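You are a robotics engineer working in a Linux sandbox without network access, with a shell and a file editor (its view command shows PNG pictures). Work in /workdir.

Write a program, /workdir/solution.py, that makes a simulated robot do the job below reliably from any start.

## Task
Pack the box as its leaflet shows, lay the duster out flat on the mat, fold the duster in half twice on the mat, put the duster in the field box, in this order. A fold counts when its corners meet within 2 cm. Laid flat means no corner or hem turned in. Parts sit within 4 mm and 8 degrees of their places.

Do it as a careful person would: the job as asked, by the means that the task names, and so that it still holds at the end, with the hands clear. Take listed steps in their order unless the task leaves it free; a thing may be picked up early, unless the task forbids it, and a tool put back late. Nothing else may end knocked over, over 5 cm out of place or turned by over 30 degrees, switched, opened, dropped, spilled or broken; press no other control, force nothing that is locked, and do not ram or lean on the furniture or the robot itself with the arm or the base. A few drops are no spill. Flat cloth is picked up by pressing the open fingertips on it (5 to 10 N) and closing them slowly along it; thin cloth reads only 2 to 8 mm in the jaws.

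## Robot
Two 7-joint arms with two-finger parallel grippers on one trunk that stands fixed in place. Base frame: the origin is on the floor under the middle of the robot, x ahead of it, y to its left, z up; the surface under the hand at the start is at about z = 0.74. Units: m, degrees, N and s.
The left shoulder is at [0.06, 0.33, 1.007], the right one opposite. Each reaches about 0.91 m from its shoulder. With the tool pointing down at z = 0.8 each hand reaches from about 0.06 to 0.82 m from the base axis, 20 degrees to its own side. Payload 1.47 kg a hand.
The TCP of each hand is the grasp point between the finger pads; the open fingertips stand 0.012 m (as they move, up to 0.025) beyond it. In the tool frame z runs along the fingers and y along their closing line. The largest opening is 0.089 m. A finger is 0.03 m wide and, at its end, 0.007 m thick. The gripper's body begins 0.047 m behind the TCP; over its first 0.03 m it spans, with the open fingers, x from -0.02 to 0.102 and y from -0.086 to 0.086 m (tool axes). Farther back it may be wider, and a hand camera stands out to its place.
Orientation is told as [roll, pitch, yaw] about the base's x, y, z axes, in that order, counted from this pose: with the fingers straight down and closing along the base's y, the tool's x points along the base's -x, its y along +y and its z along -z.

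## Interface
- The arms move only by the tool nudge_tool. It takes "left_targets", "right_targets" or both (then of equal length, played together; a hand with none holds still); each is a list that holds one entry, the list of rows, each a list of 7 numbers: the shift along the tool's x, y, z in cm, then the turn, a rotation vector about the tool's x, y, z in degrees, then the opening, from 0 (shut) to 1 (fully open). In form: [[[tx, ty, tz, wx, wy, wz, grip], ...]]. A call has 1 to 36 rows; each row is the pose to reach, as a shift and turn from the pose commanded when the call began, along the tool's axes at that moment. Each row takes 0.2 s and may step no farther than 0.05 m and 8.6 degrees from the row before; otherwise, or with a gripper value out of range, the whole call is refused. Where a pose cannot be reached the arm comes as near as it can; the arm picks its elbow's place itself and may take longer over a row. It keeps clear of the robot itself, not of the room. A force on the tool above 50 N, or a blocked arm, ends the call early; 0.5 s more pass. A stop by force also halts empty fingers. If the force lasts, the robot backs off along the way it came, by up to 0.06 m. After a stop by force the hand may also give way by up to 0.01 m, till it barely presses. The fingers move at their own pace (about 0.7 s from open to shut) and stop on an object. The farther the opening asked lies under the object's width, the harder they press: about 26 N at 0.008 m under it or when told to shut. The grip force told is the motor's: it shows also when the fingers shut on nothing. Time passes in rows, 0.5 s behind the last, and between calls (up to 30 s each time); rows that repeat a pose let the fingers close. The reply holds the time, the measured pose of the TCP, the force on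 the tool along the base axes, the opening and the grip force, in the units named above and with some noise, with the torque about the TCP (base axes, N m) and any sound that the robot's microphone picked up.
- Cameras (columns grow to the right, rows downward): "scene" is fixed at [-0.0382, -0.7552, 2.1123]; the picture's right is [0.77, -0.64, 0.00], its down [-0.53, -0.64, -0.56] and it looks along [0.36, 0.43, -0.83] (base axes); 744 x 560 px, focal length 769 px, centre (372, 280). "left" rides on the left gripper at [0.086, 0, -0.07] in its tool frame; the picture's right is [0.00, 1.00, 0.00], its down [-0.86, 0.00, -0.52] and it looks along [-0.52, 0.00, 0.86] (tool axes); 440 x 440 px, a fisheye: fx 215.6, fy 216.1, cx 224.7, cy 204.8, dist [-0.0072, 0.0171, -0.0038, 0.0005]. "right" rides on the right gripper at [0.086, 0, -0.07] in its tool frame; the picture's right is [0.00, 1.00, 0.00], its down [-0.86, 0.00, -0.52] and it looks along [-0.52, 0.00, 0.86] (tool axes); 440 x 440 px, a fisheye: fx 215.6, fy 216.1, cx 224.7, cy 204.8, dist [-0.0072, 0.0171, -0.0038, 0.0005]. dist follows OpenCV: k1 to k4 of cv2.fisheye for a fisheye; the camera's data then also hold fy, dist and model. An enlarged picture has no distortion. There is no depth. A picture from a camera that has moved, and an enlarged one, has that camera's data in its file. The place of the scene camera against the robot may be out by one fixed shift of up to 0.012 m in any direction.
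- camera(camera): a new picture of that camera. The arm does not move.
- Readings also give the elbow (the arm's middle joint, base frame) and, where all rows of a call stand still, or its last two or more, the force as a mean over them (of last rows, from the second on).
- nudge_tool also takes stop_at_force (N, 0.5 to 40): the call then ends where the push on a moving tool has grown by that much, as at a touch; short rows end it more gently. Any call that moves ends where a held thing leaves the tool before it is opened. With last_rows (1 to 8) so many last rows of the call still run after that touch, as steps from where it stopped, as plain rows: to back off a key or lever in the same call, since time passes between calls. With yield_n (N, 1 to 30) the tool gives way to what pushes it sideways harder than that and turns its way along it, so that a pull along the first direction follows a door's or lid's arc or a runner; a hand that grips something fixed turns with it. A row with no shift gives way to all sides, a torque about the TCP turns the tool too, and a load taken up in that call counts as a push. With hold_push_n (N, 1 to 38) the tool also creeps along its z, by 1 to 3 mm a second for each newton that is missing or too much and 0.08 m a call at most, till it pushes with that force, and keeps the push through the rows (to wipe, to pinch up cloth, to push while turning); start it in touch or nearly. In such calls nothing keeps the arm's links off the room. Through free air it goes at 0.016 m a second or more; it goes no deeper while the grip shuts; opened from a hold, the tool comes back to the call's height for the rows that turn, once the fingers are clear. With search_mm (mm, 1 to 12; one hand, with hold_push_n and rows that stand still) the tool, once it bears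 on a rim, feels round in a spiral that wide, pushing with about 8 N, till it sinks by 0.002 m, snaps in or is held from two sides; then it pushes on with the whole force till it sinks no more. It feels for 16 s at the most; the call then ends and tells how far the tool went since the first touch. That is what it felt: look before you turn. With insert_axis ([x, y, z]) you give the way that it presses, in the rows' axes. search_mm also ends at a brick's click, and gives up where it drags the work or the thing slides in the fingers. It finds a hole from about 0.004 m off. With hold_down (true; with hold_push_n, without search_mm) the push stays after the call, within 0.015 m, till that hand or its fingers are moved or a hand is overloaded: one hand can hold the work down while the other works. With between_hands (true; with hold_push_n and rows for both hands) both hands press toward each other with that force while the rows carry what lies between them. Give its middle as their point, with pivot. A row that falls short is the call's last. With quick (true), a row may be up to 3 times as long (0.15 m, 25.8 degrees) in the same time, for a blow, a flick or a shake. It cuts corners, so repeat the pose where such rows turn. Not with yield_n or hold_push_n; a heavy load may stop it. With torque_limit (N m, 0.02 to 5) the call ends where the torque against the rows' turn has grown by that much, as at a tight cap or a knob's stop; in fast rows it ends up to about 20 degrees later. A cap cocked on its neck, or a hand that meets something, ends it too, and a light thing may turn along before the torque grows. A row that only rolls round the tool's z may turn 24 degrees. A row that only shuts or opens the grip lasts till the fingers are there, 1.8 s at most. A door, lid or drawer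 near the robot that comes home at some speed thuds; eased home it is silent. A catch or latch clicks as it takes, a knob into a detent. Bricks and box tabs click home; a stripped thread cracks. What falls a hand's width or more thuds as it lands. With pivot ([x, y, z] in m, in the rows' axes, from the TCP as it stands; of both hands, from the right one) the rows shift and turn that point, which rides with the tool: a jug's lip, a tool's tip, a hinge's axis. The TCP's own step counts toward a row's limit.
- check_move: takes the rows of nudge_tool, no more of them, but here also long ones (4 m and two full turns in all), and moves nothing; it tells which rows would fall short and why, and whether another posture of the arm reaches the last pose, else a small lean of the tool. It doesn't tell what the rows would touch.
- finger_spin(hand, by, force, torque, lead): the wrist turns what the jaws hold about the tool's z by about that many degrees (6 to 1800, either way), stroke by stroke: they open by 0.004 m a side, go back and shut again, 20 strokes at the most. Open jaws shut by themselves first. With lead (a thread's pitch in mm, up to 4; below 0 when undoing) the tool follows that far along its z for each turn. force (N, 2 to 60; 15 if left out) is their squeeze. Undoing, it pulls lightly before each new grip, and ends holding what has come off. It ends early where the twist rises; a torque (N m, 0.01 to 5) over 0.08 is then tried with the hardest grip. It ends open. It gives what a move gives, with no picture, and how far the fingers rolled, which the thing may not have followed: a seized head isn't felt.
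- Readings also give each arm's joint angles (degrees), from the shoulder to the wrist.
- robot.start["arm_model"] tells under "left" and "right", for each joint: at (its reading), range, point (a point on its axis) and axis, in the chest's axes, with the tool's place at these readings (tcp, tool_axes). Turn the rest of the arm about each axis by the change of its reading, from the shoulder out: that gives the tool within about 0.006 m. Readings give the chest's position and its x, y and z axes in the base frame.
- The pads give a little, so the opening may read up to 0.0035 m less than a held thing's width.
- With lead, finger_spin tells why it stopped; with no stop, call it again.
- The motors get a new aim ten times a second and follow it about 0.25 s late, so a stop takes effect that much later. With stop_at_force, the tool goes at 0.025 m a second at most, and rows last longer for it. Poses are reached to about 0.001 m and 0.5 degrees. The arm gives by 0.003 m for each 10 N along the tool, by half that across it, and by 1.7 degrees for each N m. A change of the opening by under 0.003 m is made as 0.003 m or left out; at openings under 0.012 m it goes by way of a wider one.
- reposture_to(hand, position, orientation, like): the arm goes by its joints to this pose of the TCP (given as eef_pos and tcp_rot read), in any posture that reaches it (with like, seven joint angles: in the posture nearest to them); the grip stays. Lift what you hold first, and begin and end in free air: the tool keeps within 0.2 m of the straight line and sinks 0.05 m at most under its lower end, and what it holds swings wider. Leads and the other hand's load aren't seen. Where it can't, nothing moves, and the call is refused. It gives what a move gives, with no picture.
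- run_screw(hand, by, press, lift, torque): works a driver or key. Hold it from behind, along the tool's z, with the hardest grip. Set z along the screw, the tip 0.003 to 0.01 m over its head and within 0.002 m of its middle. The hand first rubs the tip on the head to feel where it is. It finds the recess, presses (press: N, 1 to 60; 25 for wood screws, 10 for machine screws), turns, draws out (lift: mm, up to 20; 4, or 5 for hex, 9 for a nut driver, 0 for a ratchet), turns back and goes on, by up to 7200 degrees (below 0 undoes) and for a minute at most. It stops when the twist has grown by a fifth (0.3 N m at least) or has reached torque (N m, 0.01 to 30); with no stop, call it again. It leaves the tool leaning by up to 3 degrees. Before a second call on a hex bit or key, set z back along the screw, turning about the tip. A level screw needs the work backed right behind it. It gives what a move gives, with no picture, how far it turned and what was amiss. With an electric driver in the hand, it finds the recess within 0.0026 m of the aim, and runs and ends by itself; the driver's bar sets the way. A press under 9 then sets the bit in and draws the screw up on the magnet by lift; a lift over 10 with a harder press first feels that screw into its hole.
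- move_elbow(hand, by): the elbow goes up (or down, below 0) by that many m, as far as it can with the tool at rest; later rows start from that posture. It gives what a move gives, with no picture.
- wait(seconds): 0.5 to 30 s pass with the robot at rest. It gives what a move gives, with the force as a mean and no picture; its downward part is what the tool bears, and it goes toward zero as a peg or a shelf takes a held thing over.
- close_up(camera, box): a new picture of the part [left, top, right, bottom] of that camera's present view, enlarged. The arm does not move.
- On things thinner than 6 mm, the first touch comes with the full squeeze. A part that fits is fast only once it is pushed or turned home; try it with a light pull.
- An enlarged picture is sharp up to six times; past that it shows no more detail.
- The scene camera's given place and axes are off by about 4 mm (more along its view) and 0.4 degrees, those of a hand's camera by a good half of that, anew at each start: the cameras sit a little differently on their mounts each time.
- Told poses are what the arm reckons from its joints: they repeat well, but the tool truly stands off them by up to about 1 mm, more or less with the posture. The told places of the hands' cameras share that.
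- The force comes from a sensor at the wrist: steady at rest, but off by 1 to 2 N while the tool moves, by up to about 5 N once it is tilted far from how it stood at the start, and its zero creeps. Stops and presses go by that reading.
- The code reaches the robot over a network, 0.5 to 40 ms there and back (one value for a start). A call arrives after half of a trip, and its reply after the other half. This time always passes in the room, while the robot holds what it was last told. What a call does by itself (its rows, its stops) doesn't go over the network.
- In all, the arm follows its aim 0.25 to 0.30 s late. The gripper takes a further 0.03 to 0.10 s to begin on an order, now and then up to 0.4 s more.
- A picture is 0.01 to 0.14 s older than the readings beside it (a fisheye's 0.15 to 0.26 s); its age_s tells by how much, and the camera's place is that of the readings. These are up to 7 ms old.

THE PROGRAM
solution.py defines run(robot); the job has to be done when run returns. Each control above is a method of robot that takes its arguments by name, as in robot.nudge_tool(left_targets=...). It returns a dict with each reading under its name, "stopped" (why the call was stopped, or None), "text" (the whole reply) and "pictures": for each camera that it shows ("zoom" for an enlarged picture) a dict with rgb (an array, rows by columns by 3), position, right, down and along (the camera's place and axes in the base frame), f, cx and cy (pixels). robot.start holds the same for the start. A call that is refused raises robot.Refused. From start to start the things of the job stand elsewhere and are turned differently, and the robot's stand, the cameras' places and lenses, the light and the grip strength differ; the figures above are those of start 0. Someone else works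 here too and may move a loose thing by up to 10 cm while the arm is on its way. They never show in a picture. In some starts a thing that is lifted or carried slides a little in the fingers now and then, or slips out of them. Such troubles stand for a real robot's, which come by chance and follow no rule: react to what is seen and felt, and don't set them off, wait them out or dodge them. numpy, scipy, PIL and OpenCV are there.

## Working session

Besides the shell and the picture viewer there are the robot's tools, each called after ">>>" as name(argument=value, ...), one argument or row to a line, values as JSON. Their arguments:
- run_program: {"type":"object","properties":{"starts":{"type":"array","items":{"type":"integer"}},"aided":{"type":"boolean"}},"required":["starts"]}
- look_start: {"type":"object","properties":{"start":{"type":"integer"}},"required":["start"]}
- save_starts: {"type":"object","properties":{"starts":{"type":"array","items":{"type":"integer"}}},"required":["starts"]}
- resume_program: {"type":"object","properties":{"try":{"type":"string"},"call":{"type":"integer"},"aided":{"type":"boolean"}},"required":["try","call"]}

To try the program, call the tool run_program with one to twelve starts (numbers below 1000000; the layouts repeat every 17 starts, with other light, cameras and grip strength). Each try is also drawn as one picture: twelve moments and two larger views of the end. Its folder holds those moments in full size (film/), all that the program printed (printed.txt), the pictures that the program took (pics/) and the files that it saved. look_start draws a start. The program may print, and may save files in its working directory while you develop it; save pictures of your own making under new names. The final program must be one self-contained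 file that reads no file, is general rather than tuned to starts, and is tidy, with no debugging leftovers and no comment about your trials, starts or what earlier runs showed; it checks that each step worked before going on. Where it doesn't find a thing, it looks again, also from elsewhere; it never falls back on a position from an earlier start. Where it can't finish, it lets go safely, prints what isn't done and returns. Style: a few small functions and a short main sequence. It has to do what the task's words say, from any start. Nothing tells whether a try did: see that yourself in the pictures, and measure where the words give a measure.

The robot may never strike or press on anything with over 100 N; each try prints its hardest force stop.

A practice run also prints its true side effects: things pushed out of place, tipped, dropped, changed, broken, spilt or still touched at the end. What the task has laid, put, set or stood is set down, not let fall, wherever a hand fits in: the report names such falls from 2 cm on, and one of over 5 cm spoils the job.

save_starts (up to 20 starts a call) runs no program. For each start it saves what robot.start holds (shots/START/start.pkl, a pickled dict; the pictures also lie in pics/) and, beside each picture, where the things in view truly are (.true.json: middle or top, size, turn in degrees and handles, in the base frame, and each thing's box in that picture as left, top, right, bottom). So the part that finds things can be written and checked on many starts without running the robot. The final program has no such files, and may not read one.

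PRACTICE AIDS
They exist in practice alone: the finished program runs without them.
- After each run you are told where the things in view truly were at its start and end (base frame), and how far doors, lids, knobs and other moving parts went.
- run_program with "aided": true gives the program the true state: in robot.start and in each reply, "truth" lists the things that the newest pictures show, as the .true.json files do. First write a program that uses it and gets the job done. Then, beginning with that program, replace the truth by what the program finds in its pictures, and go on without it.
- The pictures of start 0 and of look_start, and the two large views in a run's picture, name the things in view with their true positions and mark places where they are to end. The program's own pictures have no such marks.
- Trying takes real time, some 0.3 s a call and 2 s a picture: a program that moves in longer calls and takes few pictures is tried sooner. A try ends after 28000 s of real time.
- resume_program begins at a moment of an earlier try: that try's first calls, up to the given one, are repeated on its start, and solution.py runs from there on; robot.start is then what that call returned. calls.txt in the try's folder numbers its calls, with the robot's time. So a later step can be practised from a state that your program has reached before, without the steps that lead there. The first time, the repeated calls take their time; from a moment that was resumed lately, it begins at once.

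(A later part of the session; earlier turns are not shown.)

View /workdir/tmp/m.png

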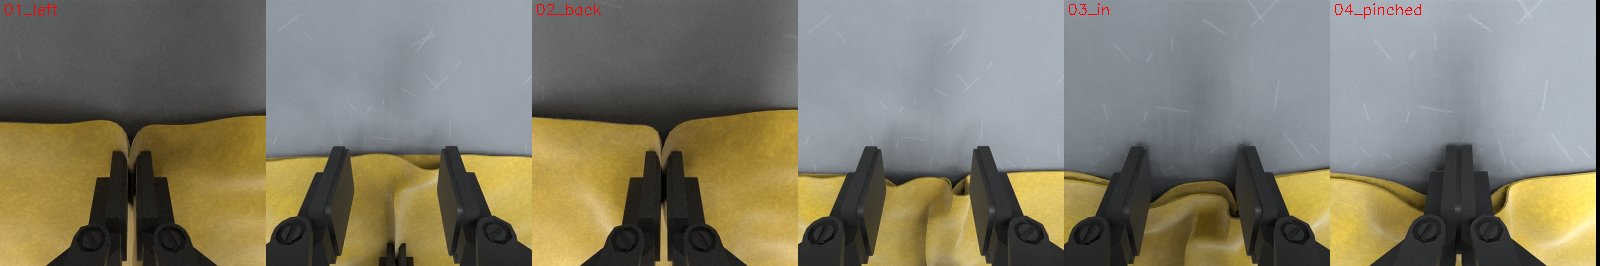

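```bash
cd /workdir; cat dev/core.py; cat dev/debug.py; cat dev/see.py
```

```text
import itertools

import numpy as np
import cv2
from scipy import ndimage, optimize
from scipy.spatial.transform import Rotation as Rot

TABLE = 0.74
HANDS = ('left', 'right')
SIDE = {'left': 1, 'right': -1}
OTHER = {'left': 'right', 'right': 'left'}
SHOULDER = {'left': np.array([0.06, 0.33, 1.007]), 'right': np.array([0.06, -0.33, 1.007])}
FULL_OPEN = 0.0887
TOOL_DOWN = np.diag([-1.0, 1.0, -1.0])


class Trouble(Exception):
    """A step could not be done."""


def note(*words):
    pass


def unit(deg):
    return np.array([np.cos(np.radians(deg)), np.sin(np.radians(deg))])


def bearing(v):
    return float(np.degrees(np.arctan2(v[1], v[0])))


def wrap(deg, period=360):
    return (deg + period / 2) % period - period / 2


def dist(a, b):
    return float(np.linalg.norm(np.asarray(a) - np.asarray(b)))


def orient(yaw, lean=(0, 0)):
    """Tool axes for a yaw and a lean (degrees, the level direction in which the fingers point)."""
    tilt = Rot.from_rotvec([lean[1], -lean[0], 0], degrees=True)
    return (tilt * Rot.from_euler('z', yaw, degrees=True)).as_matrix() @ TOOL_DOWN


def azimuth(hand, p):
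    return bearing(np.asarray(p[:2]) - SHOULDER[hand][:2])


def wrist_span(hand, p, lean=(0, 0)):
    """Distance from the shoulder to the wrist; the arm is straight at 0.649 m."""
    z = orient(0, lean)[:, 2]
    w = np.asarray(p) - 0.247 * z - SHOULDER[hand]
    return np.hypot(w @ z, np.linalg.norm(w - (w @ z) * z) - 0.076)


def pose(p, yaw, lean=(0, 0), grip=0.0):
    return np.array([*p, yaw, *lean, grip], float)


def reaching(hand, p, yaw, grip=0.0):
    """A pose that leans as much as the arm needs: outward when far away, inward when high and close to the shoulder."""
    out = unit(azimuth(hand, p))
    far = next((a for a in range(0, 80, 2) if wrist_span(hand, p, out * a) < 0.63), 80)
    close = np.clip(200 * (0.38 - dist(p[:2], SHOULDER[hand][:2])), 0, 25) * np.clip((p[2] - 0.8) / 0.15, 0, 1)
    return pose(p, yaw, out * (far or -close), grip)


def wrist_turn(hand, p, yaw):
    """How far the last joint stands from its middle; it ends at about 170 degrees."""
    return abs(yaw - azimuth(hand, p) - 180)


def hull(q):
    """Level corners of the gripper's body and camera at a pose."""
    shape = np.array([[-0.025, 0.088], [0.03, 0.088], [0.105, 0.03], [0.105, -0.03], [0.03, -0.088], [-0.025, -0.088]])
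    return q[:2] + shape @ [-unit(q[3]), unit(q[3] + 90)]


class Arms:
    """Moves the hands through poses [x, y, z, yaw, lean x, lean y, grip]; yaw counts whole turns of the wrist."""

    def __init__(self, robot):
        self.robot = robot
        self.state = robot.start
        self.grip = {h: min(1.0, self.width(h) / FULL_OPEN) for h in HANDS}

    def pos(self, hand):
        return np.array(self.state[hand + '_eef_pos'], float)

    def axes(self, hand):
        return Rot.from_euler('xyz', self.state[hand + '_tcp_rot'], degrees=True).as_matrix() @ TOOL_DOWN

    def force(self, hand):
        return np.array(self.state[hand + '_force'], float)

    def width(self, hand):
        return self.state[hand + '_gripper_width']

    def now(self, hand):
        axes = self.axes(hand)
        z = axes[:, 2]
        lean = unit(bearing(z)) * np.degrees(np.arccos(np.clip(-z[2], -1, 1)))
        yaw = -bearing((orient(0, lean).T @ axes)[:, 0])
        guess = azimuth(hand, self.pos(hand)) + 180 + SIDE[hand] * self.state[hand + '_joint angles'][6]
        return pose(self.pos(hand), guess + wrap(yaw - guess), lean, self.grip[hand])

    def but(self, hand, p=None, yaw=None, lean=None, grip=None):
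        """The present pose with some of its parts changed."""
        q = self.now(hand)
        for part, value in ((slice(0, 3), p), (3, yaw), (slice(4, 6), lean), (6, grip)):
            if value is not None:
                q[part] = value
        return q

    def send(self, rows, **options):
        for hand, poses in rows.items():
            p, axes = self.pos(hand), self.axes(hand)
            options[hand + '_targets'] = [[
                np.r_[axes.T @ (q[:3] - p) * 100,
                      Rot.from_matrix(axes.T @ orient(q[3], q[4:6])).as_rotvec(degrees=True),
                      np.clip(q[6], 0, 1)].tolist() for q in poses]]
            self.grip[hand] = poses[-1][6]
        self.state = self.robot.nudge_tool(**options)
        note('sent', self.state, len(poses))

    def move(self, ways, step=0.045, turn=8.0, **options):
        """Plays lists of waypoints, one list a hand, together. Tells whether all hands arrived."""
        if options.get('quick'):
            step, turn = 2 * step, 2.5 * turn
        rows = {h: [self.now(h)] for h in ways}
        for k in range(max(len(w) for w in ways.values())):
            legs = {h: (rows[h][-1], w[min(k, len(w) - 1)]) for h, w in ways.items()}
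            n = max(max(dist(a[:3], b[:3]) / step, np.linalg.norm(a[3:6] - b[3:6]) / turn * 1.05, 1) for a, b in legs.values())
            n = int(np.ceil(n))
            for h, (a, b) in legs.items():
                rows[h] += [a + (b - a) * i / n for i in range(1, n + 1)]
        rows = {h: r[1:] for h, r in rows.items()}
        while True:
            n = min(next((i for i, q in enumerate(r[:36]) if np.linalg.norm(q[3:6] - self.now(h)[3:6]) > 165), 36)
                    for h, r in rows.items())
            part = {h: r[:n] for h, r in rows.items()}
            rows = {h: r[n:] for h, r in rows.items()}
            self.send(part, **options)
            if self.state['stopped'] or any(dist(self.pos(h), r[-1][:3]) > 0.012 for h, r in part.items()):
                note('short', {h: (self.now(h), r[-1]) for h, r in part.items()})
                return False
            if not any(rows.values()):
                return True

    def picture(self, camera):
        reply = self.robot.camera(camera=camera)
        note('picture', reply)
        return reply['pictures'][camera]

    def zoom(self, camera, points):
        """An enlarged picture that just holds these points."""
        cam = lens(self, camera)
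        uv = project(cam, np.asarray(points, float))
        size = np.array(cam['rgb'].shape[1::-1])
        lo, hi = np.clip(uv.min(0), 0, size - 20), np.clip(uv.max(0), 20, size)
        reply = self.robot.close_up(camera=camera, box=[int(v) for v in (*lo, *np.maximum(hi, lo + 19))])
        note('picture', reply)
        return reply['pictures']['zoom']


def lens(arms, camera):
    """The camera's data at the present pose, good enough to aim an enlargement."""
    cam = dict(arms.robot.start['pictures'][camera])
    if camera != 'scene':
        axes = arms.axes(camera)
        cam.update(position=arms.pos(camera) + axes @ [0.086, 0, -0.07], right=axes[:, 1],
                   down=axes @ [-0.855, 0, -0.518], along=axes @ [-0.518, 0, 0.855])
    return cam


def project(pic, points):
    d = np.asarray(points, float) - pic['position']
    x, y, z = d @ pic['right'], d @ pic['down'], d @ pic['along']
    if pic.get('model') == 'fisheye':
        r = np.hypot(x, y) + 1e-12
        t = np.arctan2(r, z)
        scale = t * np.polyval([*pic['dist'][::-1], 1], t * t) / r
    else:
        scale = 1 / np.maximum(z, 1e-3)
    return np.stack([pic['cx'] + pic['f'] * scale * x, pic['cy'] + pic.get('fy', pic['f']) * scale * y], -1)


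def sample(pic, points, image=None):
    """The picture's colours at a grid of points in space; black outside the picture."""
    uv = (project(pic, points) - 0.5).astype(np.float32)
    return cv2.remap(pic['rgb'] if image is None else image, uv[..., 0], uv[..., 1], cv2.INTER_LINEAR)


class Plan:
    """A level grid; rows run along x and columns along y."""

    def __init__(self, centre, half, z=TABLE, res=0.001):
        self.res, self.origin = res, np.asarray(centre[:2]) - half
        n = np.round(2 * np.broadcast_to(half, 2) / res).astype(int)
        x, y = np.meshgrid(*(self.origin[i] + res * np.arange(n[i]) for i in (0, 1)), indexing='ij')
        self.points = np.dstack([x, y, np.full_like(x, z)])

    def xy(self, pixels):
        """Base coordinates of (column, row) pixels."""
        return self.origin + self.res * np.asarray(pixels, float)[..., ::-1]
import time as _time
np.set_printoptions(precision=3, suppress=True, linewidth=250)
_T0 = _time.time()
_LOG = open('log.txt', 'w')
def _things(r):
    t = r.get('truth')
    return [] if t is None else t['things'] if isinstance(t, dict) else t
def _find(r, name):
    return [t for t in _things(r) if t['name'] == name]
_n = [0]
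def note(*w):
    if w[0] == 'sent':
        r = w[1]
        extra = [l[:150] for l in r['text'].split('\n') if not l.startswith(('time_s', 'left_', 'right_', 'chest', 'left joints allow', 'right joints allow', 'stops so far'))]
        s = f"  [{_time.time()-_T0:.0f}s sim {r['time_s']}] {w[2]} rows " + ' | '.join(f"{h[0]} {r[h+'_eef_pos']} {r[h+'_tcp_rot']} F {r[h+'_force']} w {r[h+'_gripper_width']} e {np.round(r[h+'_elbow'],2).tolist()} q7 {r[h+'_joint angles'][6]:.0f}" for h in HANDS) + (f'\n  NOTE {extra}' if extra else '')
    elif w[0] == 'picture':
        d = _find(w[1], 'duster')
        s = "  picture" + (f" TRUTH {d[0]['own_corners']} open {d[0]['lies_open']} top {d[0]['top_z']}" if d else '')
    else:
        s = ' '.join(str(v) for v in w)
    _LOG.write(s + '\n'); _LOG.flush()
def show(name, im):
    _n[0] += 1
    cv2.imwrite(f'dbg{_n[0]:02d}_{name}.png', im[..., ::-1] if im.ndim == 3 else im)
def resumed(robot):
    if 'left' not in (robot.start.get('pictures') or {}):
        pics = {c: robot.camera(camera=c)['pictures'][c] for c in HANDS}
        robot.start['pictures'] = pics
def jaws(arms, h, name, r=0.045):
    A = arms.axes(h); p = arms.pos(h)
    pts = [p + A @ [0, b * r, 0.015 + c * r] for b in (-1, 1) for c in (-1, 1)]
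    cam = lens(arms, h); uv = project(cam, np.array([p + A @ [0, 0, 0.015]]))[0]; k = int(r / 0.12 * 216)
    reply = arms.robot.close_up(camera=h, box=[int(np.clip(v, 0, 440)) for v in (uv[0] - k, uv[1] - k, uv[0] + k, uv[1] + k)])
    note('picture', reply)
    show(name + h[0], reply['pictures']['zoom']['rgb'])
def spot(arms, h, p, name, r=0.05):
    pic = arms.zoom(h, [[p[0] + a * r, p[1] + b * r, TABLE] for a in (-1, 1) for b in (-1, 1)])
    show(name + h[0], pic['rgb'])
def draw(o, marks=(), rect=None):
    im = o.image.copy()
    px = lambda p: tuple(int(v) for v in ((np.asarray(p[:2]) - o.plan.origin) / o.plan.res)[::-1])
    for p in marks:
        cv2.circle(im, px(p), 7, (255, 0, 0), 2)
    if rect is not None:
        for p in rect.corners():
            cv2.circle(im, px(p), 2, (0, 0, 255), -1)
    return im[::-1, ::-1]
def variant(robot, n, salt=0):
    return int(abs(np.asarray(robot.start['pictures']['scene']['position']).sum()) * 1e4 // (1 + 6 * salt)) % n
def layout(robot):
    T = {0: [0.694, 0.086], 1: [0.592, 0.066], 2: [0.619, 0.193], 3: [0.666, 0.005], 4: [0.688, 0.021], 5: [0.691, 0.079], 6: [0.652, 0.01], 7: [0.58, 0.056], 8: [0.673, 0.103], 9: [0.575, 0.004], 10: [0.607, 0.083], 11: [0.612, 0.044], 13: [0.625, 0.031], 14: [0.607, 0.072], 15: [0.614, 0.017], 16: [0.622, 0.074]}
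    c = _find(robot.start, 'duster')[0]['centre'][:2]
    return min(T, key=lambda k: dist(T[k], c))
def truth_of(arms):
    return _find(arms.robot.close_up(camera='left', box=[0, 0, 440, 440]), 'duster') or _find(arms.robot.close_up(camera='right', box=[0, 0, 440, 440]), 'duster')
def report(d, o, rect, name):
    C = sorted(rect.corners(), key=lambda c: (c[0] < rect.centre[0], c[1] < rect.centre[1]))
    show(name, draw(o, rect=rect)[40:640, 60:660])
    T = truth_of(d.arms)
    note('REPORT', name, round(d.arms.state['time_s']), 's share', round(o.area / DUSTER.prod(), 3), 'off', round(1000 * abs(rect.outside(o.rim)).max()), 'gaps', [round(1000 * dist(c, o.nearest(c))) for c in C],
         *(('true', [round(1000 * min(dist(c, t[:2]) for t in T[0]['own_corners'])) - 6 for c in C], T[0]['lies_open'], T[0]['top_z']) if T else ()))
def meet(arms, name, rect=None):
    T = truth_of(arms)
    if T:
        C = np.array(T[0]['own_corners']); D = np.linalg.norm(C[:, None] - C, axis=2) * 1000
        note('STAGE', name, round(arms.state['time_s']), 's', *(() if rect is None else (rect.size.round(3),)), 'd', sorted(int(v) for v in D[np.triu_indices(4, 1)] if v < 200), 'top', T[0]['top_z'], 'open', T[0]['lies_open'])
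        note('corners', name, C.tolist())
def side(arms, name, hands=HANDS, box=(125, 110, 325, 310)):
    ims = []
    for h in hands:
        reply = arms.robot.close_up(camera=h, box=list(box))
        ims.append(reply['pictures']['zoom']['rgb'])
    T = _find(reply, 'duster')
    note('SIDE', name, {h: arms.width(h) for h in HANDS}, T and T[0]['own_corners'])
    show(name, np.hstack(ims))


# ---------------------------------------------------------------- seeing the duster

DUSTER = np.array([0.410, 0.311])


def yellowness(rgb):
    r, g, b = cv2.split(cv2.GaussianBlur(rgb.astype(np.float32), (0, 0), 0.8))
    return np.where(g > 0.6 * r, (np.minimum(r, g) - b) / (r + g + b + 15), 0).astype(np.float32)


def largest(mask):
    labels, n = ndimage.label(mask)
    return ndimage.binary_fill_holes(labels == 1 + np.argmax(np.bincount(labels.ravel())[1:])) if n else mask


class Rect:
    """A level rectangle: its middle, the bearing of its first side, and its two side lengths."""

    def __init__(self, x, y, angle, length, width):
        self.centre, self.angle, self.size = np.array([x, y]), angle, np.array([length, width])
        self.axes = np.array([unit(angle), unit(angle + 90)])

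    def at(self, a, b):
        """The point at these shares (-1 to 1) of the half sides."""
        return self.centre + (np.array([a, b]) * self.size / 2) @ self.axes

    def outside(self, points):
        """How far the points lie outside the rim; negative inside."""
        return (abs((points - self.centre) @ self.axes.T) - self.size / 2).max(-1)

    def corners(self):
        return np.array([self.at(a, b) for a, b in ((1, 1), (-1, 1), (-1, -1), (1, -1))])


class Outline:
    """The outline of the yellow cloth in a picture, laid on a level plan."""

    def __init__(self, pic, plan, allowed=True):
        self.image = sample(pic, plan.points)
        self.plan = plan
        rough = largest(ndimage.binary_opening((sample(pic, plan.points, yellowness(pic['rgb'])) > 0.13) & allowed, iterations=2))
        if rough.sum() * plan.res ** 2 < 0.003:
            raise Trouble('the duster is not in sight')
        tint = self.image.astype(np.float32) @ np.float32([0.5, 0.5, -1])
        core = ndimage.binary_erosion(rough, iterations=7)
        level = cv2.GaussianBlur(tint * core, (0, 0), 10) / (cv2.GaussianBlur(np.float32(core), (0, 0), 10) + 1e-6)
        self.mask = largest(core | rough & (tint > 0.5 * level))
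        self.area = self.mask.sum() * plan.res ** 2
        self.centre = plan.xy(np.argwhere(self.mask).mean(0)[::-1])
        raw = max(cv2.findContours(self.mask.astype(np.uint8), cv2.RETR_EXTERNAL, cv2.CHAIN_APPROX_NONE)[0], key=len)
        raw = ndimage.gaussian_filter1d(plan.xy(raw[:, 0]), 1.5, axis=0, mode='wrap')
        arc = np.r_[0, np.cumsum(np.linalg.norm(np.diff(raw, axis=0), axis=1))]
        self.rim = np.stack([np.interp(np.arange(0, arc[-1], 0.001), arc, raw[:, i]) for i in (0, 1)], 1)
        if cv2.contourArea(np.float32(self.rim), oriented=True) < 0:
            self.rim = self.rim[::-1]

    def nearest(self, p):
        return self.rim[np.argmin(np.linalg.norm(self.rim - p, axis=1))]

    def tips(self, span=30, widest=135):
        """Convex bends of the outline as (point, inward bearing, angle), sharpest first."""
        ahead, behind = (np.roll(self.rim, -k, 0) - self.rim for k in (span, -span))
        first = np.degrees(np.arctan2(ahead[:, 1], ahead[:, 0]))
        angle = (np.degrees(np.arctan2(behind[:, 1], behind[:, 0])) - first) % 360
        peaks = np.flatnonzero((angle == ndimage.minimum_filter1d(angle, span + 1, mode='wrap')) & (angle < widest))
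        return [(self.rim[i], first[i] + angle[i] / 2, angle[i]) for i in sorted(peaks, key=lambda i: angle[i])]

    def sides(self):
        """Pairs of tips that may end a side of the cloth, as (flaw, first tip, second tip, full length), counterclockwise."""
        tips = [(np.argmin(np.linalg.norm(self.rim - p, axis=1)), p, angle) for p, _, angle in self.tips(widest=150)]
        for (i, p, a), (j, q, b) in itertools.permutations(tips, 2):
            bow = (np.roll(self.rim, -i, 0)[:(j - i) % len(self.rim)] - p) @ unit(bearing(q - p) - 90)
            if 0.24 < dist(p, q) < 0.44 and bow.max() < 0.06:
                length = DUSTER[int(dist(p, q) < 0.335)]
                yield abs(dist(p, q) - length) + 0.5 * bow.max() - 0.3 * bow.min() + 0.0006 * (abs(a - 92) + abs(b - 92)), p, q, length

    def fit(self, size, free=False):
        """The rectangle of this size (if free: of about this size) that the most of the outline follows."""
        rim, trials = self.rim[::4], []
        for angle in range(0, 180, 2):
            axes = np.array([unit(angle), unit(angle + 90)])
            lo, hi = np.percentile(rim @ axes.T, [4, 96], axis=0) + [size / 2, -size / 2]
            trials += [[*(np.array([a, b]) @ axes), angle, *size] for a in (lo[0], hi[0]) for b in (lo[1], hi[1])]
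        start = min(trials, key=lambda t: abs(np.clip(Rect(*t).outside(rim), -0.015, 0.04)).mean())
        n = 5 if free else 3
        best = optimize.least_squares(lambda v: Rect(*v, *start[n:]).outside(rim), start[:n], loss='cauchy',
                                      f_scale=0.003, x_scale=[1, 1, 200, 1, 1][:n]).x
        return Rect(*best, *start[n:])

    def corner_gaps(self, rect):
        return np.array([dist(c, self.nearest(c)) for c in rect.corners()])
```

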